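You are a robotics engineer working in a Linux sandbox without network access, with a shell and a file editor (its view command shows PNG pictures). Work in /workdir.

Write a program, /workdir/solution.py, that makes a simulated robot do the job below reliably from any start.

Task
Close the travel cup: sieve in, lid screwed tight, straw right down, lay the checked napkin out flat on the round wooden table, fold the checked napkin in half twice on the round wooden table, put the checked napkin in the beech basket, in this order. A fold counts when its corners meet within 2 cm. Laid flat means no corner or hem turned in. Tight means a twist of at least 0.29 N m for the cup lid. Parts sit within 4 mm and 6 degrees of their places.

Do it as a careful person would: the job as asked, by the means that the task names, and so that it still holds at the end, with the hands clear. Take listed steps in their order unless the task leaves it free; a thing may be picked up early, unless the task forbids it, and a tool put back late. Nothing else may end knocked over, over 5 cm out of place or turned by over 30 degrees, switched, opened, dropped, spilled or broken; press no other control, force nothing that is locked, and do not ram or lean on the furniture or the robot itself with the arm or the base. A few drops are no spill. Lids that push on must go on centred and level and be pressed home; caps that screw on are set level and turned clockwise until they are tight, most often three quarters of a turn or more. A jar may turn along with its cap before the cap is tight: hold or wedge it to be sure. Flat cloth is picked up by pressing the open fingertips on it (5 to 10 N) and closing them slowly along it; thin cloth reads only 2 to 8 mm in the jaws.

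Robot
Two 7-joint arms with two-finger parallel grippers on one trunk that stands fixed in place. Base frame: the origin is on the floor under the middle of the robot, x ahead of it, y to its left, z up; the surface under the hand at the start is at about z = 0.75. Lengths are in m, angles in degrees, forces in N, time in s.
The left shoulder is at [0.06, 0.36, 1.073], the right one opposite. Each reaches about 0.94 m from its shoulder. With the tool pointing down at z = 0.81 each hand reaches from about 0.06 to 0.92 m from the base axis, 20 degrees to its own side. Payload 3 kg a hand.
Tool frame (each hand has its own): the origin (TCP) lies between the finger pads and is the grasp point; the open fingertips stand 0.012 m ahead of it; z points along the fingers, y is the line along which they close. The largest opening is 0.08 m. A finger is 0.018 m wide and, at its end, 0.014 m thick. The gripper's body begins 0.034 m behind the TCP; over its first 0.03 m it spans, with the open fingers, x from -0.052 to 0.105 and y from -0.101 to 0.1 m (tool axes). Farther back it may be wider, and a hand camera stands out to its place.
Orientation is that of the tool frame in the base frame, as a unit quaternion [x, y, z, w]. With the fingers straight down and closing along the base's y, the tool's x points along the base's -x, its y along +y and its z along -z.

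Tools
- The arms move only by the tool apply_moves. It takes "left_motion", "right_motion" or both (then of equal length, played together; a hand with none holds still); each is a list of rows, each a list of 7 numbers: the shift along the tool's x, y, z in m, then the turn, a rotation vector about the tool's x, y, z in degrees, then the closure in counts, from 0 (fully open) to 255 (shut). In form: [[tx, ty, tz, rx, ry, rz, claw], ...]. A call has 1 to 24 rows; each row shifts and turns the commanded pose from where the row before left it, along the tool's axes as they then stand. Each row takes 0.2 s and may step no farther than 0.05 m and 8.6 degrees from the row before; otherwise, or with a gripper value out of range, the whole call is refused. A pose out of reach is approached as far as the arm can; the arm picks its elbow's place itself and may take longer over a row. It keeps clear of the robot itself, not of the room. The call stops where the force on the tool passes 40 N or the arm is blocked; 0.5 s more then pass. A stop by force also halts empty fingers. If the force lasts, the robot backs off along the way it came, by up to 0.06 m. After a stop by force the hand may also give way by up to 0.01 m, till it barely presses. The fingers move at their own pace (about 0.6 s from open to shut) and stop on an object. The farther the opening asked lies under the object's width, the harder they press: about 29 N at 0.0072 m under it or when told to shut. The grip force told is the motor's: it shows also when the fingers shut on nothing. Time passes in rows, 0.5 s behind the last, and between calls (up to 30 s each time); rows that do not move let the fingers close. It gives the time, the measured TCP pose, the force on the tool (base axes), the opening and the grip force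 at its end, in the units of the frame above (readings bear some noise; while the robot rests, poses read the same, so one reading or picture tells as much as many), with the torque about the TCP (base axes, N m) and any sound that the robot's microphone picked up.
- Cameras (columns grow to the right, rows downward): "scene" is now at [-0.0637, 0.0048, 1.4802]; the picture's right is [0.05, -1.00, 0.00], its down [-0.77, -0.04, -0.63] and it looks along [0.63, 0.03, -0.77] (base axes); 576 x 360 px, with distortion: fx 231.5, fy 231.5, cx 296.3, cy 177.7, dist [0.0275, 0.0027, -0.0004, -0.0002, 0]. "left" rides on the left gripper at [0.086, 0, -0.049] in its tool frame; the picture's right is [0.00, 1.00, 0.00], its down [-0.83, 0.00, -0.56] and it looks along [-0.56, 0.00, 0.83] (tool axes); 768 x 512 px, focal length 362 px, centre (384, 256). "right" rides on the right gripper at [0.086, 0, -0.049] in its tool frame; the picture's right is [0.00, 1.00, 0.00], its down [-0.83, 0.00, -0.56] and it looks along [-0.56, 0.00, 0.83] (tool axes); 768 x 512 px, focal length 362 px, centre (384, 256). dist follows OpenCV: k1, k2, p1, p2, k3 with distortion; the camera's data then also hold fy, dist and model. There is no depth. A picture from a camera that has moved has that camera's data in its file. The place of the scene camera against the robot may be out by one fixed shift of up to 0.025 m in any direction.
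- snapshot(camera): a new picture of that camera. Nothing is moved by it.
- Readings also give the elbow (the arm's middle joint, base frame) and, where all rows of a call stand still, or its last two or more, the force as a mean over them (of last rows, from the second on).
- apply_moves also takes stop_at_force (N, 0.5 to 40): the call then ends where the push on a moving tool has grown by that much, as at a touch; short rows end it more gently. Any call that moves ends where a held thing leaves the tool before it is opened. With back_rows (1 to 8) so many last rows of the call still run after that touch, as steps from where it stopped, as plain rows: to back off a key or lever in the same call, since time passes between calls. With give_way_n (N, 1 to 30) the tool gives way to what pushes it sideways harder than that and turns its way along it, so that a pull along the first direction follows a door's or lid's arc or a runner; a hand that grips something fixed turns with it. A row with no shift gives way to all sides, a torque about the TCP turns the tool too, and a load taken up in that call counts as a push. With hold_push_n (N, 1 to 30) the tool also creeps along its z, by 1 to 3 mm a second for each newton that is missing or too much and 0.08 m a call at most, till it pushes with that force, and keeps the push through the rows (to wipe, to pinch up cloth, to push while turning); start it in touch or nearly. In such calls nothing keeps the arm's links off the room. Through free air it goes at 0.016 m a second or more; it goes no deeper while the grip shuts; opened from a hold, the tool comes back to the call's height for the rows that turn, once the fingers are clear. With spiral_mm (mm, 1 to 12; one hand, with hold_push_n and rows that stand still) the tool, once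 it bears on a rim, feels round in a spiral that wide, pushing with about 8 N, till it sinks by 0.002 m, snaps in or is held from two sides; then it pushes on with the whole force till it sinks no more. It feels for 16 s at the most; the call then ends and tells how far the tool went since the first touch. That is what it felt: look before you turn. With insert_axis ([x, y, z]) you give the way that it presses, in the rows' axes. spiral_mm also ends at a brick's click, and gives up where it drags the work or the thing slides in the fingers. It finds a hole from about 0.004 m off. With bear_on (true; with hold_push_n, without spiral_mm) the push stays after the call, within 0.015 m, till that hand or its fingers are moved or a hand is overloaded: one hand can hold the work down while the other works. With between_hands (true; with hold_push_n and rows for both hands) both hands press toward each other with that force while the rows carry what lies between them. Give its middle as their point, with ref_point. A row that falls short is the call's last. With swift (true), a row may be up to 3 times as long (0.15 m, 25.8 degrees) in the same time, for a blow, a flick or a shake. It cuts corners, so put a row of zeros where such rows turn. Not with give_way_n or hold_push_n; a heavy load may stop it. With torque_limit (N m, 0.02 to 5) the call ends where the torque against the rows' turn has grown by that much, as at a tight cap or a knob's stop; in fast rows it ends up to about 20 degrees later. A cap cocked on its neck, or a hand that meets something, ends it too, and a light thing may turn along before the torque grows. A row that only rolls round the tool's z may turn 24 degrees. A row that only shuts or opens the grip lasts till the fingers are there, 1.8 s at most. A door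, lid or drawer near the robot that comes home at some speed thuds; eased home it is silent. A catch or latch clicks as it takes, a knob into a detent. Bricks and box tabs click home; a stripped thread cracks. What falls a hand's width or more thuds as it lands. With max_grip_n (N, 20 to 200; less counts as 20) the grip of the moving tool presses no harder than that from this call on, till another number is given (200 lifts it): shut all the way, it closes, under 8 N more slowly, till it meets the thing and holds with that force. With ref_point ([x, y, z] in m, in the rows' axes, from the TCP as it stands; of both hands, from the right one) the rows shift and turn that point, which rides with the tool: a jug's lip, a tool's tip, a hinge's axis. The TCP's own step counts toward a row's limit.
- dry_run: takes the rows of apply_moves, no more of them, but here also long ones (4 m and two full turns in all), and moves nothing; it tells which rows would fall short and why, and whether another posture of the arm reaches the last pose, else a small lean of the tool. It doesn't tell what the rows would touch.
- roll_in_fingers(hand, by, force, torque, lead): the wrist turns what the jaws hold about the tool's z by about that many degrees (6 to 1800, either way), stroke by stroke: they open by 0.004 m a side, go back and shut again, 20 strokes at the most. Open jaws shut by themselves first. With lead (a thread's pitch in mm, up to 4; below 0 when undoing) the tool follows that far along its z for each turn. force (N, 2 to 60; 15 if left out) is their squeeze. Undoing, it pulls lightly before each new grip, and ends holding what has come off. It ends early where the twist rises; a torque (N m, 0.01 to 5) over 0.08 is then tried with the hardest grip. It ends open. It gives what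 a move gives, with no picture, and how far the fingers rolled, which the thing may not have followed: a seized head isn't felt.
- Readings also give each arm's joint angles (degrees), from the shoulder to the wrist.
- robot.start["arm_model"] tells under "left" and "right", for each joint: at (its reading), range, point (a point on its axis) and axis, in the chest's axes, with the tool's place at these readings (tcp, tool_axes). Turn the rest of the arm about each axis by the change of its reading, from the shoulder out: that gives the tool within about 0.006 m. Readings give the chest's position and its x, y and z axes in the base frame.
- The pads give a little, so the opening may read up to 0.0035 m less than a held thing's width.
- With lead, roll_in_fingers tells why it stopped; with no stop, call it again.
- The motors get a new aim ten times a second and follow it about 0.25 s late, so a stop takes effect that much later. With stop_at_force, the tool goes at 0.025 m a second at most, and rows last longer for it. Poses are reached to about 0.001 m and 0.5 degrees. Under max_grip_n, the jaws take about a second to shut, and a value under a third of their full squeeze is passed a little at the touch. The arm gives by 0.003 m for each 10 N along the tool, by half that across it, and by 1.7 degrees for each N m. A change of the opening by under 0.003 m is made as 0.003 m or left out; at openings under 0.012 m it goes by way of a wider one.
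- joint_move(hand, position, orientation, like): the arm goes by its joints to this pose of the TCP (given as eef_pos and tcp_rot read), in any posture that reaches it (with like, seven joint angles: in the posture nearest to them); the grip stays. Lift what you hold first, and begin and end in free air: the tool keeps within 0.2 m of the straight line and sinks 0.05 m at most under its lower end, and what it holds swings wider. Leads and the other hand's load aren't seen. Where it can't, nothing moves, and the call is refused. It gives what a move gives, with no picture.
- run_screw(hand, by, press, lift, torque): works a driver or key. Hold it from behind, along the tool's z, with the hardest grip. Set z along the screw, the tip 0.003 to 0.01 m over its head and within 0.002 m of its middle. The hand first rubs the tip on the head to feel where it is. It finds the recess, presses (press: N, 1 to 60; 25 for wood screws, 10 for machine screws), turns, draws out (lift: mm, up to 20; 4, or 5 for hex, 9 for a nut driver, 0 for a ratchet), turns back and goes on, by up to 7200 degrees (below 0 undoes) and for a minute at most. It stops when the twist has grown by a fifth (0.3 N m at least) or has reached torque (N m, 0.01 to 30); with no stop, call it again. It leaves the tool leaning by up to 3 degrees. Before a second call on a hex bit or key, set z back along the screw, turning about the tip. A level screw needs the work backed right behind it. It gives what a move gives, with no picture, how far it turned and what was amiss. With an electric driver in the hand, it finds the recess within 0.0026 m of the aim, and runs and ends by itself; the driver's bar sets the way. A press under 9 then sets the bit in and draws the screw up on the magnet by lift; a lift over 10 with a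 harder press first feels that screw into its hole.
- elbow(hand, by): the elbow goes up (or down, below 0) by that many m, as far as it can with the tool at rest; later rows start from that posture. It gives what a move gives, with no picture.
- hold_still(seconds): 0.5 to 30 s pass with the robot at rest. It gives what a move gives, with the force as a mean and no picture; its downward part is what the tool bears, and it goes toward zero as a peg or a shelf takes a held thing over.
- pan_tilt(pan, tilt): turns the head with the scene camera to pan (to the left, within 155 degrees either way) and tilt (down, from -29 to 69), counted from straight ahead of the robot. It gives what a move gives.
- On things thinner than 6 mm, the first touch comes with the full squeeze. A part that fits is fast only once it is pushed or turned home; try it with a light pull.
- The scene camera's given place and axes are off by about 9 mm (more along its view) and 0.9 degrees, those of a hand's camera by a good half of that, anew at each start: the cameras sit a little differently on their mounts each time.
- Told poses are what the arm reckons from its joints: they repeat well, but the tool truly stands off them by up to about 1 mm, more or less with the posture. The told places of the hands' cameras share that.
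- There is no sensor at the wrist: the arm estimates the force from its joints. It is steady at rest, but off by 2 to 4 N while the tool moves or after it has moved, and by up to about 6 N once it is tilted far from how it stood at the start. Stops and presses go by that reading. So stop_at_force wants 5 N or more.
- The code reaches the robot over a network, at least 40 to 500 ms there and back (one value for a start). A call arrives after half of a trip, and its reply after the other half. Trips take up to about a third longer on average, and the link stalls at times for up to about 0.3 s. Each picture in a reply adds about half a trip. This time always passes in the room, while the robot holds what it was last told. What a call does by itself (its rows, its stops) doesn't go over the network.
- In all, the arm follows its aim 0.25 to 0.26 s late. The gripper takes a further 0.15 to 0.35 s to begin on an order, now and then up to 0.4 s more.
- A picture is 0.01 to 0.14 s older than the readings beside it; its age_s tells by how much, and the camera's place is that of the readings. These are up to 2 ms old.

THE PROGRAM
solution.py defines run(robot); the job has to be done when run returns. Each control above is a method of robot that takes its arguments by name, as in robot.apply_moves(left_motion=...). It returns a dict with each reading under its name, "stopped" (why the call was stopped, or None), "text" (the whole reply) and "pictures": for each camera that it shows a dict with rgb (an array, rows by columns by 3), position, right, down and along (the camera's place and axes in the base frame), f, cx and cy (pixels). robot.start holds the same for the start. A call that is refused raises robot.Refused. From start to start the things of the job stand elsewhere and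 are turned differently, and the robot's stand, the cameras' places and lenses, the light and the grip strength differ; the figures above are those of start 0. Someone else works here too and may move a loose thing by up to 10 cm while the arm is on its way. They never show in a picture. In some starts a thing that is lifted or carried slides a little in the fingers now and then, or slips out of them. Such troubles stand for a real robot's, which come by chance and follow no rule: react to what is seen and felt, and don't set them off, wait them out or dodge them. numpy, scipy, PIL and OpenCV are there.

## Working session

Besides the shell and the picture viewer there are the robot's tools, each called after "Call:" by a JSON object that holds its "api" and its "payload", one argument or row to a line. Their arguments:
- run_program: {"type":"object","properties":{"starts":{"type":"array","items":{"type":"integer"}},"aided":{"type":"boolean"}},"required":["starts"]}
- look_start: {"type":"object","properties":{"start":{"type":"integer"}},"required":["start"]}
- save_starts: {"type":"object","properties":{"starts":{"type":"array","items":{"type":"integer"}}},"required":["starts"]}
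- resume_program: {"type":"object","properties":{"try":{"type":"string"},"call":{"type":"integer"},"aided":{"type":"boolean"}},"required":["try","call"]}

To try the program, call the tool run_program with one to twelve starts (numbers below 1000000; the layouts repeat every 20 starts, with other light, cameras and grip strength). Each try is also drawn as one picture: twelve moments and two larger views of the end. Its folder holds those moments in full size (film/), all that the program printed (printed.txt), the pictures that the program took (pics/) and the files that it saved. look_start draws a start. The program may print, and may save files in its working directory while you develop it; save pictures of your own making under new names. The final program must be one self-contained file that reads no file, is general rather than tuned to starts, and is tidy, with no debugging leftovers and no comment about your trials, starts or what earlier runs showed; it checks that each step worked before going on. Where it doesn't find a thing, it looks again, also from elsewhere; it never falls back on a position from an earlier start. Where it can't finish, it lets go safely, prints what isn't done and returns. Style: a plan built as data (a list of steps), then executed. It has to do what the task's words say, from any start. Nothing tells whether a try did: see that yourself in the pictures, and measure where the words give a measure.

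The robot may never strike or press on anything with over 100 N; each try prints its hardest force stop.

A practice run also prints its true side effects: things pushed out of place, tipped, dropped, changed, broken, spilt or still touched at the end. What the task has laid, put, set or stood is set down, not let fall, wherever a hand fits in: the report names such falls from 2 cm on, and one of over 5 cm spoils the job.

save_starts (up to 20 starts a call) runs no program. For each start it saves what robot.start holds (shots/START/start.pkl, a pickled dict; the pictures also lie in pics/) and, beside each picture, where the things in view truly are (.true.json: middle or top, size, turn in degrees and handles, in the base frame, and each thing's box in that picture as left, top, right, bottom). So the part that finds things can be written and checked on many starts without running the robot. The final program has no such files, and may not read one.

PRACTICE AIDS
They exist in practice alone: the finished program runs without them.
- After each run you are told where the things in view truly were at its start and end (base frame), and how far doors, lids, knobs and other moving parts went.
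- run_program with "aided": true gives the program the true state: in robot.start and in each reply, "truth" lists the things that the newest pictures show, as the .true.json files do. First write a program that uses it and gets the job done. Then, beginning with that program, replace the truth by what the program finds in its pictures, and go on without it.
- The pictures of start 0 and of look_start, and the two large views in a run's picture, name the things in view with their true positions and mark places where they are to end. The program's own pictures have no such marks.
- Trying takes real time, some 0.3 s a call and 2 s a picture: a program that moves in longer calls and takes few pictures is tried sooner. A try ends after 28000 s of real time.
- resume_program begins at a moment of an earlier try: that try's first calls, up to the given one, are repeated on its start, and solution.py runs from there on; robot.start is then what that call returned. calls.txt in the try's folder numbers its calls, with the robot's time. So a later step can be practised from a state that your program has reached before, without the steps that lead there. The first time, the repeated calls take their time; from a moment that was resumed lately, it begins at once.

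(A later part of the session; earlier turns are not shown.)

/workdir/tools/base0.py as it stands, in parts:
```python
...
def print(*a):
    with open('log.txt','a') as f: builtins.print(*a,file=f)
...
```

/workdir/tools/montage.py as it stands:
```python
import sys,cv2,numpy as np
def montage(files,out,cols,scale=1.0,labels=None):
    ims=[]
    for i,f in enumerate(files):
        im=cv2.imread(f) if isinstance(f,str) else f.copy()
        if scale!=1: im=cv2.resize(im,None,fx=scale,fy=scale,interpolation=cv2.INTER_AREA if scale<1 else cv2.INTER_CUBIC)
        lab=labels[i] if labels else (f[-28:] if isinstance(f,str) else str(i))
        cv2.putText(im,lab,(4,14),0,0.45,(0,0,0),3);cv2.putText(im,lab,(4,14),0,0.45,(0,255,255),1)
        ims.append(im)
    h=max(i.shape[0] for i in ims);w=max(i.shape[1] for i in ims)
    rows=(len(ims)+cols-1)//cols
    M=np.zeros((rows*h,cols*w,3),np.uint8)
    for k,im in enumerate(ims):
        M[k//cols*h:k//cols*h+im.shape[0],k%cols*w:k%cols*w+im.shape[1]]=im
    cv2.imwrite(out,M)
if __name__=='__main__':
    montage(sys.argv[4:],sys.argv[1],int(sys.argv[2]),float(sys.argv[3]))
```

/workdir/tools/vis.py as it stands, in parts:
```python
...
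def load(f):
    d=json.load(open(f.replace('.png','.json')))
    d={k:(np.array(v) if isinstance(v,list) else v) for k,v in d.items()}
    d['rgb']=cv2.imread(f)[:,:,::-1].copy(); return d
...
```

Call:
{"api": "run_program", "payload": {
  "starts": [0,2,1,5,3,6,9,8,4,10,14,15],
  "aided": true
}}

```text
start 0: the program ran to its end; ended at 237 s after 127 calls; force stops 1, the hardest at 40 N; side effects: none; picture: runs/021_start0/film.png
truly, at the start (base frame, m): travel cup middle [0.611, -0.141, 0.814], turned -90.0 degrees; pip sieve middle [0.708, -0.143, 0.773], turned -90.0 degrees; drinking straw middle [0.711, -0.056, 0.849], turned -90.0 degrees; cup lid middle [0.611, -0.054, 0.774], turned -90.0 degrees; checked napkin middle [0.548, -0.379, 0.767], its own corners [[0.65, -0.32, 0.752], [0.642, -0.41, 0.751], [0.563, -0.534, 0.751], [0.457, -0.339, 0.752]], 32% lying open; round wooden table top [0.833, -0.381, 0.75], turned -90.0 degrees; beech basket inside top [0.651, -0.656, 0.755], turned -90.0 degrees; cup tray middle [0.656, -0.101, 0.772], turned -90.0 degrees
truly, at the end (base frame, m): travel cup middle [0.611, -0.141, 0.814], turned -90.0 degrees; pip sieve middle [0.708, -0.143, 0.773], turned -90.0 degrees; checked napkin middle [0.642, -0.667, 0.764], its own corners [[0.673, -0.61, 0.756], [0.71, -0.585, 0.763], [0.74, -0.626, 0.765], [0.684, -0.6, 0.756]], 26% lying open; round wooden table top [0.833, -0.381, 0.75], turned -90.0 degrees; beech basket inside top [0.651, -0.656, 0.755], turned -90.0 degrees; beech basket middle [0.651, -0.656, 0.77], turned -90.0 degrees; cup tray middle [0.656, -0.101, 0.772], turned -90.0 degrees
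seen [[465,-524],[432,-227]] 87 -80; seen [[464,-524],[460,-251]] 87 -80; half 0.1521 False [(0.0023, 16.5), (0.0021, 29.9)]; short [6,0]; FLAT 0.97 [[740,-192],[736,-521],[412,-528],[412,-198]]; PULLED 0.99 [[758,-195],[752,-527],[423,-531],[428,-201]]; PRE [[654,-195,751],[653,-523,751],[336,-534,735],[345,-211,724]]; held [(0.0018, 28.8), (0.0021, 28.9)]; hang [[2,180,-142],[7,-151,-164],[8,-173,-159],[12,157,-163]]; FOLD1 [[25,-24],[-6,-25]] 0.766; TURNED -3.7 [[20,29],[25,-8]] [10,147,0]; stop; held [(0.0032, 5.6), (0.0025, 6.6)]; two [42,-52,-37,43]; hang [[-30,65,-159],[11,91,-125],[-13,58,-158],[-31,84,-143]]; FOLD2 51 [[-21,-6],[-10,14],[27,-18],[5,9]] 0.784; SLID 51 [[-21,-6],[-11,14],[27,-18],[4,10]]; four 0.0023 28.7; hang [[-6,-13,-204],[-2,20,-192],[31,-11,-199],[-11,3,-211]]; BASKET M 69 [[-29,-5],[8,20],[38,-21],[-18,5]] [702,-605,760] 0.78;

start 2: the program ran to its end; ended at 241 s after 125 calls; force stops 3, the hardest at 40 N; side effects: none; picture: runs/021_start2/film.png
truly, at the start (base frame, m): travel cup middle [0.611, -0.141, 0.814], turned -90.0 degrees; pip sieve middle [0.708, -0.143, 0.773], turned -90.0 degrees; drinking straw middle [0.711, -0.056, 0.849], turned -90.0 degrees; cup lid middle [0.611, -0.054, 0.774], turned -90.0 degrees; checked napkin middle [0.548, -0.379, 0.767], its own corners [[0.65, -0.32, 0.752], [0.642, -0.41, 0.751], [0.563, -0.534, 0.751], [0.457, -0.339, 0.752]], 32% lying open; round wooden table top [0.833, -0.381, 0.75], turned -90.0 degrees; beech basket inside top [0.651, -0.656, 0.755], turned -90.0 degrees; cup tray middle [0.656, -0.101, 0.772], turned -90.0 degrees
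truly, at the end (base frame, m): travel cup middle [0.611, -0.141, 0.814], turned -90.0 degrees; pip sieve middle [0.708, -0.143, 0.773], turned -90.0 degrees; checked napkin middle [0.656, -0.66, 0.766], its own corners [[0.733, -0.616, 0.756], [0.746, -0.627, 0.756], [0.684, -0.663, 0.756], [0.707, -0.625, 0.756]], 22% lying open; round wooden table top [0.833, -0.381, 0.75], turned -90.0 degrees; beech basket inside top [0.651, -0.656, 0.755], turned -90.0 degrees; beech basket middle [0.651, -0.656, 0.77], turned -90.0 degrees; cup tray middle [0.656, -0.101, 0.772], turned -90.0 degrees
seen [[471,-524],[433,-228]] 87 -83; seen [[471,-525],[461,-248]] 88 -124; half 0.1514 False [(0.0019, 35.3), (0.0019, 35.6)]; FLAT 0.99 [[743,-192],[740,-514],[417,-526],[413,-193]]; PULLED 0.97 [[762,-194],[756,-523],[425,-528],[428,-197]]; PRE [[654,-196,751],[654,-520,751],[356,-534,751],[360,-200,751]]; held [(0.0019, 36.4), (0.0019, 36.0)]; hang [[22,166,-164],[11,-162,-163],[7,-170,-161],[10,162,-158]]; FOLD1 [[-8,-3],[-2,-7]] 0.764; TURNED -4.7 [[1,-6],[8,-2]] [12,150,0]; stop; held [(0.0028, 35.8), (0.0043, 12.5)]; two [38,-46,-37,37]; hang [[-23,87,-142],[16,81,-142],[-11,46,-161],[-23,74,-143]]; FOLD2 74 [[-33,22],[6,5],[25,-23],[2,-6]] 0.784; SLID 74 [[-34,22],[9,4],[25,-21],[2,-4]]; stop 0.0369; weak 0.0028 5.6; four 0.0028 5.6; hang [[-20,70,-176],[21,26,-169],[7,-19,-184],[-5,42,-184]]; BASKET E 72 [[15,17],[28,6],[-33,-30],[-11,8]] [718,-633,756] 0.792;

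start 1: the program ran to its end; ended at 251 s after 123 calls; force stops 0; side effects: none; picture: runs/021_start1/film.png
truly, at the start (base frame, m): travel cup middle [0.661, -0.041, 0.814], turned -90.0 degrees; pip sieve middle [0.758, -0.043, 0.773], turned -90.0 degrees; drinking straw middle [0.761, 0.044, 0.849], turned -90.0 degrees; cup lid middle [0.661, 0.046, 0.774], turned -90.0 degrees; checked napkin middle [0.598, -0.279, 0.767], its own corners [[0.7, -0.22, 0.752], [0.692, -0.31, 0.751], [0.613, -0.434, 0.751], [0.507, -0.239, 0.752]], 32% lying open; round wooden table top [0.883, -0.281, 0.75], turned -90.0 degrees; beech basket inside top [0.701, -0.556, 0.755], turned -90.0 degrees; cup tray middle [0.706, -0.001, 0.772], turned -90.0 degrees
truly, at the end (base frame, m): travel cup middle [0.661, -0.041, 0.814], turned -90.0 degrees; pip sieve middle [0.758, -0.043, 0.773], turned -90.0 degrees; cup lid middle [0.661, 0.046, 0.774], turned -90.0 degrees; checked napkin middle [0.701, -0.554, 0.767], its own corners [[0.735, -0.457, 0.759], [0.792, -0.512, 0.76], [0.79, -0.512, 0.757], [0.754, -0.474, 0.756]], 22% lying open; round wooden table top [0.883, -0.281, 0.75], turned -90.0 degrees; beech basket inside top [0.701, -0.556, 0.755], turned -90.0 degrees; beech basket middle [0.701, -0.556, 0.77], turned -90.0 degrees; cup tray middle [0.706, -0.001, 0.772], turned -90.0 degrees
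seen [[468,-523],[434,-226]] 85 -82; seen [[468,-523],[462,-246]] 86 -77; half 0.152 False [(0.0022, 30.0), (0.0022, 30.3)]; FLAT 0.97 [[745,-192],[740,-516],[417,-527],[414,-194]]; PULLED 0.98 [[761,-194],[758,-524],[429,-533],[428,-200]]; PRE [[654,-197,751],[654,-523,751],[339,-536,736],[341,-212,724]]; held [(0.0022, 29.7), (0.0022, 30.0)]; hang [[14,170,-165],[8,-160,-162],[5,-169,-161],[8,165,-162]]; FOLD1 [[-6,-5],[-3,-10]] 0.767; TURNED -3.9 [[4,-4],[10,-5]] [10,151,0]; held [(0.0029, 30.0), (0.0025, 30.1)]; two [44,-46,-41,40]; hang [[-22,92,-146],[13,78,-147],[-15,64,-161],[-20,74,-148]]; FOLD2 33 [[-8,14],[-2,1],[14,-9],[-4,-6]] 0.781; SLID 30 [[-9,12],[1,0],[14,-7],[-5,-6]]; weak 0.0029 5.4; four 0.0029 5.4; hang [[-22,64,-175],[23,11,-167],[17,18,-184],[-6,62,-166]]; BASKET E 79 [[-33,32],[24,-23],[22,-23],[-14,15]] [718,-589,758] 0.797;

start 5: the program ran to its end; ended at 242 s after 124 calls; force stops 0; side effects: none; picture: runs/021_start5/film.png
truly, at the start (base frame, m): travel cup middle [0.661, -0.191, 0.814], turned -90.0 degrees; pip sieve middle [0.758, -0.193, 0.773], turned -90.0 degrees; drinking straw middle [0.761, -0.106, 0.849], turned -90.0 degrees; cup lid middle [0.661, -0.104, 0.774], turned -90.0 degrees; checked napkin middle [0.598, -0.429, 0.767], its own corners [[0.7, -0.37, 0.752], [0.692, -0.46, 0.751], [0.613, -0.584, 0.751], [0.507, -0.389, 0.752]], 32% lying open; round wooden table top [0.883, -0.431, 0.75], turned -90.0 degrees; beech basket inside top [0.701, -0.706, 0.755], turned -90.0 degrees
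truly, at the end (base frame, m): travel cup middle [0.661, -0.191, 0.814], turned -90.0 degrees; pip sieve middle [0.758, -0.193, 0.773], turned -90.0 degrees; checked napkin middle [0.683, -0.712, 0.765], its own corners [[0.753, -0.643, 0.757], [0.758, -0.65, 0.76], [0.769, -0.663, 0.756], [0.76, -0.627, 0.756]], 25% lying open; round wooden table top [0.883, -0.431, 0.75], turned -90.0 degrees; beech basket inside top [0.701, -0.706, 0.755], turned -90.0 degrees; beech basket middle [0.701, -0.706, 0.77], turned -90.0 degrees; cup tray middle [0.706, -0.151, 0.772], turned -90.0 degrees
seen [[445,-513],[431,-211]] 76 -82; seen [[445,-513],[459,-232]] 76 -87; half 0.1521 False [(0.002, 43.0), (0.002, 30.2)]; FLAT 0.98 [[704,-192],[699,-517],[370,-528],[370,-196]]; PULLED 0.98 [[734,-197],[730,-526],[399,-534],[401,-203]]; PRE [[654,-197,751],[657,-521,751],[369,-547,751],[334,-222,732]]; held [(0.002, 24.4), (0.002, 18.3)]; hang [[29,177,-159],[8,-152,-164],[5,-164,-162],[19,168,-159]]; FOLD1 [[-2,-8],[-4,-12]] 0.765; TURNED -3.8 [[8,0],[12,-6]] [10,156,0]; held [(0.0027, 42.5), (0.0017, 43.0)]; two [57,-43,-39,50]; hang [[-2,109,-140],[27,84,-139],[6,75,-161],[1,89,-143]]; FOLD2 47 [[-10,19],[-1,-7],[17,-20],[-7,7]] 0.779; SLID 46 [[-10,18],[-1,-6],[18,-19],[-7,7]]; four 0.0027 32.8; hang [[-21,12,-207],[7,29,-183],[22,6,-188],[-7,18,-206]]; BASKET M 37 [[-7,3],[-2,-4],[9,-17],[0,19]] [710,-596,757] 0.782;

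start 3: the program ran to its end; ended at 277 s after 124 calls; force stops 0; side effects: none; picture: runs/021_start3/film.png
truly, at the start (base frame, m): travel cup middle [0.611, -0.141, 0.814], turned -90.0 degrees; pip sieve middle [0.708, -0.143, 0.773], turned -90.0 degrees; drinking straw middle [0.711, -0.056, 0.849], turned -90.0 degrees; cup lid middle [0.611, -0.054, 0.774], turned -90.0 degrees; checked napkin middle [0.548, -0.379, 0.767], its own corners [[0.65, -0.32, 0.752], [0.642, -0.41, 0.751], [0.563, -0.534, 0.751], [0.457, -0.339, 0.752]], 32% lying open; round wooden table top [0.833, -0.381, 0.75], turned -90.0 degrees; beech basket inside top [0.651, -0.656, 0.755], turned -90.0 degrees; cup tray middle [0.656, -0.101, 0.772], turned -90.0 degrees
truly, at the end (base frame, m): travel cup middle [0.611, -0.141, 0.814], turned -90.0 degrees; pip sieve middle [0.708, -0.143, 0.773], turned -90.0 degrees; checked napkin middle [0.633, -0.656, 0.764], its own corners [[0.664, -0.585, 0.758], [0.712, -0.602, 0.761], [0.723, -0.622, 0.775], [0.689, -0.587, 0.756]], 24% lying open; round wooden table top [0.833, -0.381, 0.75], turned -90.0 degrees; beech basket inside top [0.651, -0.656, 0.755], turned -90.0 degrees; beech basket middle [0.651, -0.656, 0.77], turned -90.0 degrees; cup tray middle [0.656, -0.101, 0.772], turned -90.0 degrees
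seen [[469,-524],[432,-229]] 88 -79; seen [[470,-524],[461,-250]] 88 -115; half 0.1517 False [(0.0021, 35.2), (0.0021, 34.8)]; FLAT 0.97 [[740,-193],[734,-521],[408,-528],[412,-198]]; PULLED 0.99 [[758,-197],[751,-527],[421,-531],[426,-202]]; PRE [[652,-194,751],[656,-519,751],[370,-544,751],[336,-221,731]]; held [(0.0021, 35.5), (0.0021, 20.0)]; hang [[11,178,-164],[4,-152,-165],[-3,-161,-163],[4,169,-158]]; FOLD1 [[-7,-7],[-4,-8]] 0.765; TURNED -2.2 [[4,-4],[7,-5]] [6,153,0]; held [(0.0029, 35.1), (0.0017, 35.5)]; two [51,-44,-35,50]; hang [[-10,108,-140],[13,83,-142],[18,45,-160],[-3,91,-139]]; FOLD2 75 [[-14,25],[-2,-4],[28,-37],[-11,16]] 0.776; SLID 75 [[-14,26],[-3,-7],[29,-35],[-11,17]]; four 0.0027 35.1; hang [[-60,-2,-215],[7,22,-191],[30,17,-190],[-43,5,-213]]; BASKET M 72 [[-33,14],[15,-3],[26,-23],[-8,12]] [697,-599,762] 0.784;

start 6: the program ran to its end; ended at 132 s after 70 calls; force stops 0; side effects: picnic napkin is still touched; picture: runs/021_start6/film.png
truly, at the start (base frame, m): travel cup middle [0.611, -0.141, 0.814], turned -90.0 degrees; pip sieve middle [0.708, -0.143, 0.773], turned -90.0 degrees; drinking straw middle [0.711, -0.056, 0.849], turned -90.0 degrees; cup lid middle [0.611, -0.054, 0.774], turned -90.0 degrees; checked napkin middle [0.548, -0.379, 0.767], its own corners [[0.65, -0.32, 0.752], [0.642, -0.41, 0.751], [0.563, -0.534, 0.751], [0.457, -0.339, 0.752]], 32% lying open; round wooden table top [0.833, -0.381, 0.75], turned -90.0 degrees; beech basket inside top [0.651, -0.656, 0.755], turned -90.0 degrees; cup tray middle [0.656, -0.101, 0.772], turned -90.0 degrees
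truly, at the end (base frame, m): cup lid middle [0.611, -0.054, 0.774], turned -90.0 degrees; checked napkin middle [0.491, -0.362, 0.751], its own corners [[0.648, -0.194, 0.751], [0.637, -0.526, 0.751], [0.343, -0.534, 0.748], [0.342, -0.206, 0.731]], 92% lying open; beech basket middle [0.651, -0.656, 0.77], turned -90.0 degrees; cup tray middle [0.656, -0.101, 0.772], turned -90.0 degrees
seen [[470,-524],[431,-229]] 89 -78; weak 0.0023 6.8; seen [[469,-524],[461,-248]] 89 -93; weak 0.0024 3.7; half 0.1519 False [(0.0024, 5.8), (0.0024, 3.6)]; short [5,1]; FLAT 0.96 [[743,-192],[736,-522],[412,-528],[415,-196]]; PULLED 1.0 [[760,-196],[754,-527],[425,-532],[428,-201]]; PRE [[654,-195,751],[655,-522,751],[336,-536,735],[343,-211,723]]; held [(0.0, 14.6), (0.0019, 21.4)];

start 9: the program ran to its end; ended at 276 s after 123 calls; force stops 0; side effects: none; picture: runs/021_start9/film.png
truly, at the start (base frame, m): travel cup middle [0.661, -0.091, 0.814], turned -90.0 degrees; pip sieve middle [0.758, -0.093, 0.773], turned -90.0 degrees; drinking straw middle [0.761, -0.006, 0.849], turned -90.0 degrees; cup lid middle [0.661, -0.004, 0.774], turned -90.0 degrees; checked napkin middle [0.598, -0.329, 0.767], its own corners [[0.7, -0.27, 0.752], [0.692, -0.36, 0.751], [0.613, -0.484, 0.751], [0.507, -0.289, 0.752]], 32% lying open; round wooden table top [0.883, -0.331, 0.75], turned -90.0 degrees; beech basket inside top [0.701, -0.606, 0.755], turned -90.0 degrees
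truly, at the end (base frame, m): travel cup middle [0.661, -0.091, 0.814], turned -90.0 degrees; pip sieve middle [0.758, -0.093, 0.773], turned -90.0 degrees; cup lid middle [0.661, -0.004, 0.774], turned -90.0 degrees; checked napkin middle [0.674, -0.592, 0.766], its own corners [[0.675, -0.489, 0.796], [0.767, -0.544, 0.756], [0.759, -0.546, 0.756], [0.705, -0.497, 0.787]], 27% lying open; round wooden table top [0.883, -0.331, 0.75], turned -90.0 degrees; beech basket inside top [0.701, -0.606, 0.755], turned -90.0 degrees; beech basket middle [0.701, -0.606, 0.77], turned -90.0 degrees; cup tray middle [0.706, -0.051, 0.772], turned -90.0 degrees
seen [[472,-525],[432,-230]] 89 -80; seen [[473,-525],[460,-251]] 90 -55; half 0.1519 False [(0.0019, 37.2), (0.0019, 37.0)]; FLAT 0.99 [[733,-192],[727,-515],[397,-524],[405,-192]]; PULLED 0.98 [[750,-192],[743,-523],[412,-527],[418,-196]]; PRE [[655,-195,751],[655,-521,751],[355,-535,751],[361,-201,751]]; held [(0.0019, 37.0), (0.0019, 37.1)]; hang [[9,169,-164],[1,-161,-165],[0,-170,-163],[8,162,-158]]; FOLD1 [[-6,-5],[-6,-8]] 0.767; TURNED -2.3 [[4,-4],[7,-7]] [6,153,0]; held [(0.003, 37.0), (0.0019, 36.9)]; two [54,-46,-34,49]; hang [[-10,113,-140],[12,88,-143],[7,41,-160],[3,97,-142]]; FOLD2 99 [[-39,25],[10,-4],[31,-40],[-2,19]] 0.775; SLID 92 [[-35,23],[6,0],[29,-39],[0,15]]; four 0.0022 37.3; hang [[-80,60,-211],[-5,7,-195],[-1,-4,-193],[-39,53,-217]]; BASKET M 114 [[-51,30],[40,-25],[32,-27],[-22,22]] [676,-569,774] 0.804;

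start 8: the program ran to its end; ended at 287 s after 129 calls; force stops 1, the hardest at 40 N; side effects: none; picture: runs/021_start8/film.png
truly, at the start (base frame, m): travel cup middle [0.611, -0.141, 0.814], turned -90.0 degrees; pip sieve middle [0.708, -0.143, 0.773], turned -90.0 degrees; drinking straw middle [0.711, -0.056, 0.849], turned -90.0 degrees; cup lid middle [0.611, -0.054, 0.774], turned -90.0 degrees; checked napkin middle [0.548, -0.379, 0.767], its own corners [[0.65, -0.32, 0.752], [0.642, -0.41, 0.751], [0.563, -0.534, 0.751], [0.457, -0.339, 0.752]], 32% lying open; round wooden table top [0.833, -0.381, 0.75], turned -90.0 degrees; beech basket inside top [0.651, -0.656, 0.755], turned -90.0 degrees; cup tray middle [0.656, -0.101, 0.772], turned -90.0 degrees
truly, at the end (base frame, m): travel cup middle [0.611, -0.141, 0.814], turned -90.0 degrees; pip sieve middle [0.708, -0.143, 0.773], turned -90.0 degrees; checked napkin middle [0.677, -0.636, 0.77], its own corners [[0.71, -0.555, 0.764], [0.719, -0.589, 0.769], [0.699, -0.549, 0.76], [0.661, -0.564, 0.756]], 20% lying open; round wooden table top [0.833, -0.381, 0.75], turned -90.0 degrees; beech basket inside top [0.651, -0.656, 0.755], turned -90.0 degrees; beech basket middle [0.651, -0.656, 0.77], turned -90.0 degrees; cup tray middle [0.656, -0.101, 0.772], turned -90.0 degrees
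seen [[471,-526],[430,-229]] 89 -80; seen [[471,-526],[462,-250]] 90 30; weak 0.0023 2.7; half 0.1514 False [(0.0023, 21.9), (0.0023, 2.8)]; FLAT 0.97 [[740,-192],[737,-521],[406,-529],[415,-198]]; PULLED 1.0 [[758,-195],[753,-527],[422,-531],[427,-201]]; PRE [[655,-196,751],[655,-521,751],[357,-536,751],[363,-202,751]]; held [(0.0021, 22.1), (0.0023, 6.8)]; hang [[9,170,-163],[8,-160,-165],[7,-168,-162],[7,164,-156]]; FOLD1 [[-6,-5],[-1,-9]] 0.763; TURNED -5.5 [[4,-3],[8,-2]] [15,154,0]; held [(0.0023, 22.1)]; held [(0.0025, 22.6)]; two [50,-60,-50,42]; hang [[-19,94,-142],[28,90,-118],[12,80,-146],[-10,79,-145]]; FOLD2 22 [[-6,8],[-10,4],[11,-2],[6,-11]] 0.781; SLID 23 [[-6,9],[-9,5],[10,-2],[6,-11]]; stop 0.0327; four 0.0122 21.5; hang [[-34,64,-169],[42,64,-141],[36,55,-177],[30,47,-185]]; BASKET E 64 [[13,9],[22,-25],[2,15],[-36,0]] [697,-564,762] 0.806;

start 4: the program ran to its end; ended at 350 s after 154 calls; force stops 2, the hardest at 40 N; side effects: none; picture: runs/021_start4/film.png
truly, at the start (base frame, m): travel cup middle [0.611, -0.091, 0.814], turned -90.0 degrees; pip sieve middle [0.708, -0.093, 0.773], turned -90.0 degrees; drinking straw middle [0.711, -0.006, 0.849], turned -90.0 degrees; cup lid middle [0.611, -0.004, 0.774], turned -90.0 degrees; checked napkin middle [0.548, -0.329, 0.767], its own corners [[0.65, -0.27, 0.752], [0.642, -0.36, 0.751], [0.563, -0.484, 0.751], [0.457, -0.289, 0.752]], 32% lying open; round wooden table top [0.833, -0.331, 0.75], turned -90.0 degrees; beech basket inside top [0.651, -0.606, 0.755], turned -90.0 degrees
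truly, at the end (base frame, m): travel cup middle [0.611, -0.091, 0.814], turned -90.0 degrees; pip sieve middle [0.708, -0.093, 0.773], turned -90.0 degrees; checked napkin middle [0.641, -0.632, 0.767], its own corners [[0.632, -0.531, 0.758], [0.728, -0.624, 0.779], [0.759, -0.582, 0.759], [0.701, -0.592, 0.756]], 25% lying open; round wooden table top [0.833, -0.331, 0.75], turned -90.0 degrees; beech basket inside top [0.651, -0.606, 0.755], turned -90.0 degrees; beech basket middle [0.651, -0.606, 0.77], turned -90.0 degrees; cup tray middle [0.656, -0.051, 0.772], turned -90.0 degrees
seen [[473,-525],[434,-229]] 89 -82; seen [[473,-525],[463,-251]] 90 -92; half 0.1524 False [(0.0021, 20.3), (0.0021, 23.2)]; FLAT 0.98 [[739,-192],[735,-520],[409,-528],[411,-196]]; PULLED 1.0 [[758,-197],[751,-527],[421,-531],[425,-201]]; PRE [[653,-193,751],[655,-520,751],[335,-534,736],[344,-210,721]]; held [(0.0021, 23.2), (0.0021, 23.0)]; hang [[14,171,-164],[6,-159,-165],[6,-165,-163],[5,166,-159]]; FOLD1 [[-7,-5],[-2,-8]] 0.766; TURNED -3.5 [[3,-5],[8,-3]] [9,150,0]; held [(0.0021, 22.9)]; held [(0.0028, 21.7)]; two [49,-64,-53,31]; TURNED -6.8 [[-1,-7],[16,-3]] [19,158,0]; stop; held [(0.0035, 23.5), (0.0021, 23.4)]; two [49,-52,-51,33]; hang [[-10,94,-92],[33,44,-162],[11,87,-146],[-13,85,-111]]; FOLD2 107 [[-35,23],[44,-49],[20,24],[-29,1]] 0.788; SLID 86 [[-34,17],[39,-29],[22,18],[-28,-5]]; four 0.0028 23.0; hang [[-37,39,-160],[37,-31,-180],[9,-39,-212],[-17,-24,-165]]; BASKET M 137 [[-73,51],[23,-42],[54,0],[-4,-10]] [705,-632,763] 0.806;

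start 10: the program ran to its end; ended at 251 s after 129 calls; force stops 4, the hardest at 40 N; side effects: none; picture: runs/021_start10/film.png
truly, at the start (base frame, m): travel cup middle [0.511, -0.041, 0.814], turned -90.0 degrees; pip sieve middle [0.608, -0.043, 0.773], turned -90.0 degrees; drinking straw middle [0.611, 0.044, 0.849], turned -90.0 degrees; cup lid middle [0.511, 0.046, 0.774], turned -90.0 degrees; checked napkin middle [0.448, -0.279, 0.767], its own corners [[0.55, -0.22, 0.752], [0.542, -0.31, 0.751], [0.463, -0.434, 0.751], [0.357, -0.239, 0.752]], 32% lying open; round wooden table top [0.733, -0.281, 0.75], turned -90.0 degrees; beech basket inside top [0.551, -0.556, 0.755], turned -90.0 degrees; cup tray middle [0.556, -0.001, 0.772], turned -90.0 degrees
truly, at the end (base frame, m): travel cup middle [0.511, -0.041, 0.814], turned -90.0 degrees; pip sieve middle [0.608, -0.043, 0.773], turned -90.0 degrees; checked napkin middle [0.542, -0.577, 0.761], its own corners [[0.606, -0.49, 0.756], [0.619, -0.514, 0.759], [0.66, -0.548, 0.773], [0.626, -0.511, 0.756]], 28% lying open; round wooden table top [0.733, -0.281, 0.75], turned -90.0 degrees; beech basket inside top [0.551, -0.556, 0.755], turned -90.0 degrees; beech basket middle [0.551, -0.556, 0.77], turned -90.0 degrees; cup tray middle [0.556, -0.001, 0.772], turned -90.0 degrees
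seen [[473,-526],[431,-230]] 90 -78; seen [[473,-527],[460,-249]] 90 -74; half 0.1523 False [(0.0021, 21.4), (0.0021, 33.1)]; FLAT 0.99 [[741,-192],[734,-519],[406,-528],[411,-194]]; PULLED 0.99 [[758,-196],[751,-526],[421,-531],[425,-200]]; PRE [[653,-195,751],[655,-521,751],[336,-536,735],[341,-211,723]]; held [(0.0021, 33.2), (0.0021, 32.8)]; hang [[16,171,-164],[4,-157,-165],[4,-168,-162],[7,165,-160]]; FOLD1 [[-6,-4],[-6,-10]] 0.765; TURNED -1.6 [[4,-3],[11,-5]] [4,158,0]; stop; stop; stop; held [(0.0027, 32.8), (0.0018, 33.0)]; two [50,-40,-29,50]; hang [[-15,87,-145],[12,78,-143],[-31,52,-160],[-16,79,-145]]; short [6,1]; FOLD2 44 [[-9,14],[-1,3],[14,-23],[-5,8]] 0.78; SLID 54 [[-12,14],[-4,5],[24,-26],[-7,8]]; four 0.0072 20.2; hang [[-16,-8,-204],[29,-8,-185],[33,-53,-194],[3,-26,-194]]; BASKET M 81 [[-22,26],[-9,2],[32,-32],[-2,5]] [728,-616,761] 0.793;

start 14: the program ran to its end; ended at 290 s after 127 calls; force stops 2, the hardest at 40 N; side effects: none; picture: runs/021_start14/film.png
truly, at the start (base frame, m): travel cup middle [0.611, -0.141, 0.814], turned -90.0 degrees; pip sieve middle [0.708, -0.143, 0.773], turned -90.0 degrees; drinking straw middle [0.711, -0.056, 0.849], turned -90.0 degrees; cup lid middle [0.611, -0.054, 0.774], turned -90.0 degrees; checked napkin middle [0.548, -0.379, 0.767], its own corners [[0.65, -0.32, 0.752], [0.642, -0.41, 0.751], [0.563, -0.534, 0.751], [0.457, -0.339, 0.752]], 32% lying open; round wooden table top [0.833, -0.381, 0.75], turned -90.0 degrees; beech basket inside top [0.651, -0.656, 0.755], turned -90.0 degrees; cup tray middle [0.656, -0.101, 0.772], turned -90.0 degrees
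truly, at the end (base frame, m): travel cup middle [0.611, -0.141, 0.814], turned -90.0 degrees; pip sieve middle [0.708, -0.143, 0.773], turned -90.0 degrees; checked napkin middle [0.639, -0.698, 0.767], its own corners [[0.704, -0.608, 0.756], [0.702, -0.613, 0.757], [0.708, -0.623, 0.758], [0.695, -0.71, 0.756]], 23% lying open; round wooden table top [0.833, -0.381, 0.75], turned -90.0 degrees; beech basket inside top [0.651, -0.656, 0.755], turned -90.0 degrees; beech basket middle [0.651, -0.656, 0.77], turned -90.0 degrees; cup tray middle [0.656, -0.101, 0.772], turned -90.0 degrees
seen [[471,-525],[432,-229]] 89 -80; seen [[472,-525],[458,-254]] 90 -82; half 0.1521 False [(0.002, 27.5), (0.0022, 27.6)]; short [6,2]; FLAT 0.97 [[742,-192],[735,-516],[413,-527],[413,-197]]; PULLED 0.99 [[757,-194],[753,-524],[423,-532],[427,-203]]; PRE [[655,-198,751],[653,-522,751],[373,-547,751],[337,-222,736]]; held [(0.002, 27.9), (0.002, 27.7)]; hang [[9,178,-163],[5,-154,-165],[5,-163,-162],[3,167,-157]]; FOLD1 [[-6,-8],[-4,-11]] 0.763; TURNED -4.5 [[6,-4],[10,-5]] [11,141,0]; stop; held [(0.0125, 26.9), (0.002, 28.0)]; two [25,-31,-27,17]; hang [[-39,80,-162],[-2,69,-149],[-24,45,-162],[-87,-11,-157]]; FOLD2 127 [[-13,29],[44,20],[33,0],[-63,-49]] 0.783; SLID 127 [[-13,28],[45,21],[28,2],[-60,-50]]; four 0.0022 28.3; hang [[29,26,-176],[35,31,-165],[47,4,-173],[-12,-50,-183]]; BASKET M 102 [[2,31],[0,26],[6,16],[-7,-71]] [702,-639,757] 0.803;

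start 15: the program ran to its end; ended at 312 s after 147 calls; force stops 0; side effects: none; picture: runs/021_start15/film.png
truly, at the start (base frame, m): travel cup middle [0.711, -0.141, 0.814], turned -90.0 degrees; pip sieve middle [0.808, -0.143, 0.773], turned -90.0 degrees; drinking straw middle [0.811, -0.056, 0.849], turned -90.0 degrees; cup lid middle [0.711, -0.054, 0.774], turned -90.0 degrees; checked napkin middle [0.648, -0.379, 0.767], its own corners [[0.75, -0.32, 0.752], [0.742, -0.41, 0.751], [0.663, -0.534, 0.751], [0.557, -0.339, 0.752]], 32% lying open; round wooden table top [0.933, -0.381, 0.75], turned -90.0 degrees; beech basket inside top [0.751, -0.656, 0.755], turned -90.0 degrees; cup tray middle [0.756, -0.101, 0.772], turned -90.0 degrees; blue striped towel middle [0.505, 0.299, 0.619], its own corners [[0.395, 0.35, 0.601], [0.428, 0.234, 0.601], [0.59, 0.3, 0.638], [0.619, 0.356, 0.603]], 25% lying open
truly, at the end (base frame, m): travel cup middle [0.711, -0.141, 0.814], turned -90.0 degrees; pip sieve middle [0.808, -0.143, 0.773], turned -90.0 degrees; cup lid middle [0.711, -0.054, 0.774], turned -90.0 degrees; checked napkin middle [0.82, -0.629, 0.779], its own corners [[0.766, -0.633, 0.756], [0.86, -0.592, 0.755], [0.818, -0.592, 0.755], [0.81, -0.591, 0.757]], 13% lying open; round wooden table top [0.933, -0.381, 0.75], turned -90.0 degrees; beech basket inside top [0.751, -0.656, 0.755], turned -90.0 degrees; beech basket middle [0.751, -0.656, 0.77], turned -90.0 degrees; cup tray middle [0.756, -0.101, 0.772], turned -90.0 degrees
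seen [[471,-522],[434,-228]] 88 -80; seen [[472,-523],[463,-249]] 89 -98; half 0.1526 False [(0.0022, 36.1), (0.0022, 18.1)]; FLAT 0.98 [[691,-192],[689,-514],[359,-527],[361,-194]]; PULLED 0.99 [[730,-194],[730,-523],[397,-534],[398,-203]]; PRE [[654,-199,751],[656,-523,751],[358,-540,751],[351,-208,750]]; held [(0.0022, 36.5), (0.0022, 35.8)]; hang [[18,175,-161],[8,-156,-166],[3,-169,-164],[16,164,-158]]; FOLD1 [[-4,-7],[-6,-12]] 0.767; TURNED -4.3 [[5,-3],[12,-7]] [11,142,0]; held [(0.0029, 36.2), (0.005, 9.4)]; two [47,-42,-29,40]; TURNED -7.6 [[0,-8],[25,-17]] [17,131,0]; held [(0.0029, 36.1), (0.0025, 36.1)]; two [49,-59,-51,48]; hang [[-7,76,-128],[31,97,-121],[-3,69,-161],[-9,68,-129]]; FOLD2 50 [[-20,4],[-4,17],[28,-9],[-3,-12]] 0.785; SLID 50 [[-20,3],[-5,17],[29,-8],[-5,-12]]; four 0.0029 36.4; hang [[-13,30,-178],[37,50,-153],[13,36,-184],[3,38,-153]]; BASKET E 103 [[-47,-31],[46,10],[4,10],[-3,11]] [713,-602,756] 0.835;
```

```bash
cd /workdir
cat > tools/snaps.py <<'EOF'
import json,glob,sys,numpy as np
sys.path.insert(0,'/workdir/tools'); from vis import load
def snaps(d):
    files={c:[f for f in sorted(glob.glob(f'{d}/pics/*_{c}.png'))[1:]] for c in('left','right','scene')}; out=[]
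    for l in open(d+'/snaps.jsonl'):
        s=json.loads(l); fs=files[s['cam']]
        while fs:
            f=fs.pop(0)
            if np.abs(np.array(json.load(open(f[:-3]+'json'))['position'])-s['pos']).max()<2e-4: s['file']=f; out.append(s); break
    return out
def thing(s,name): return next((x for x in s['truth'] if x['name']==name),None)
if __name__=='__main__':
    run,starts,tags=sys.argv[1],sys.argv[2].split(','),sys.argv[3].split(',')
    for k in starts:
        S=snaps(f'/workdir/runs/{run}_start{k}')
        for t in tags:
            t,_,c=t.partition(':'); m=[s['file'] for s in S if s['tag']==t and (not c or s['cam'][0]==c[0])]
            if m: print(m[-1] if len(c)<2 else m[int(c[1:])])
EOF
python3 tools/montage.py tmp/m.png 4 0.62 $(python3 tools/snaps.py 021 1,3,9,8,2 two:l,two:r,tent:l,fold2)
```

```text
(no output)
```

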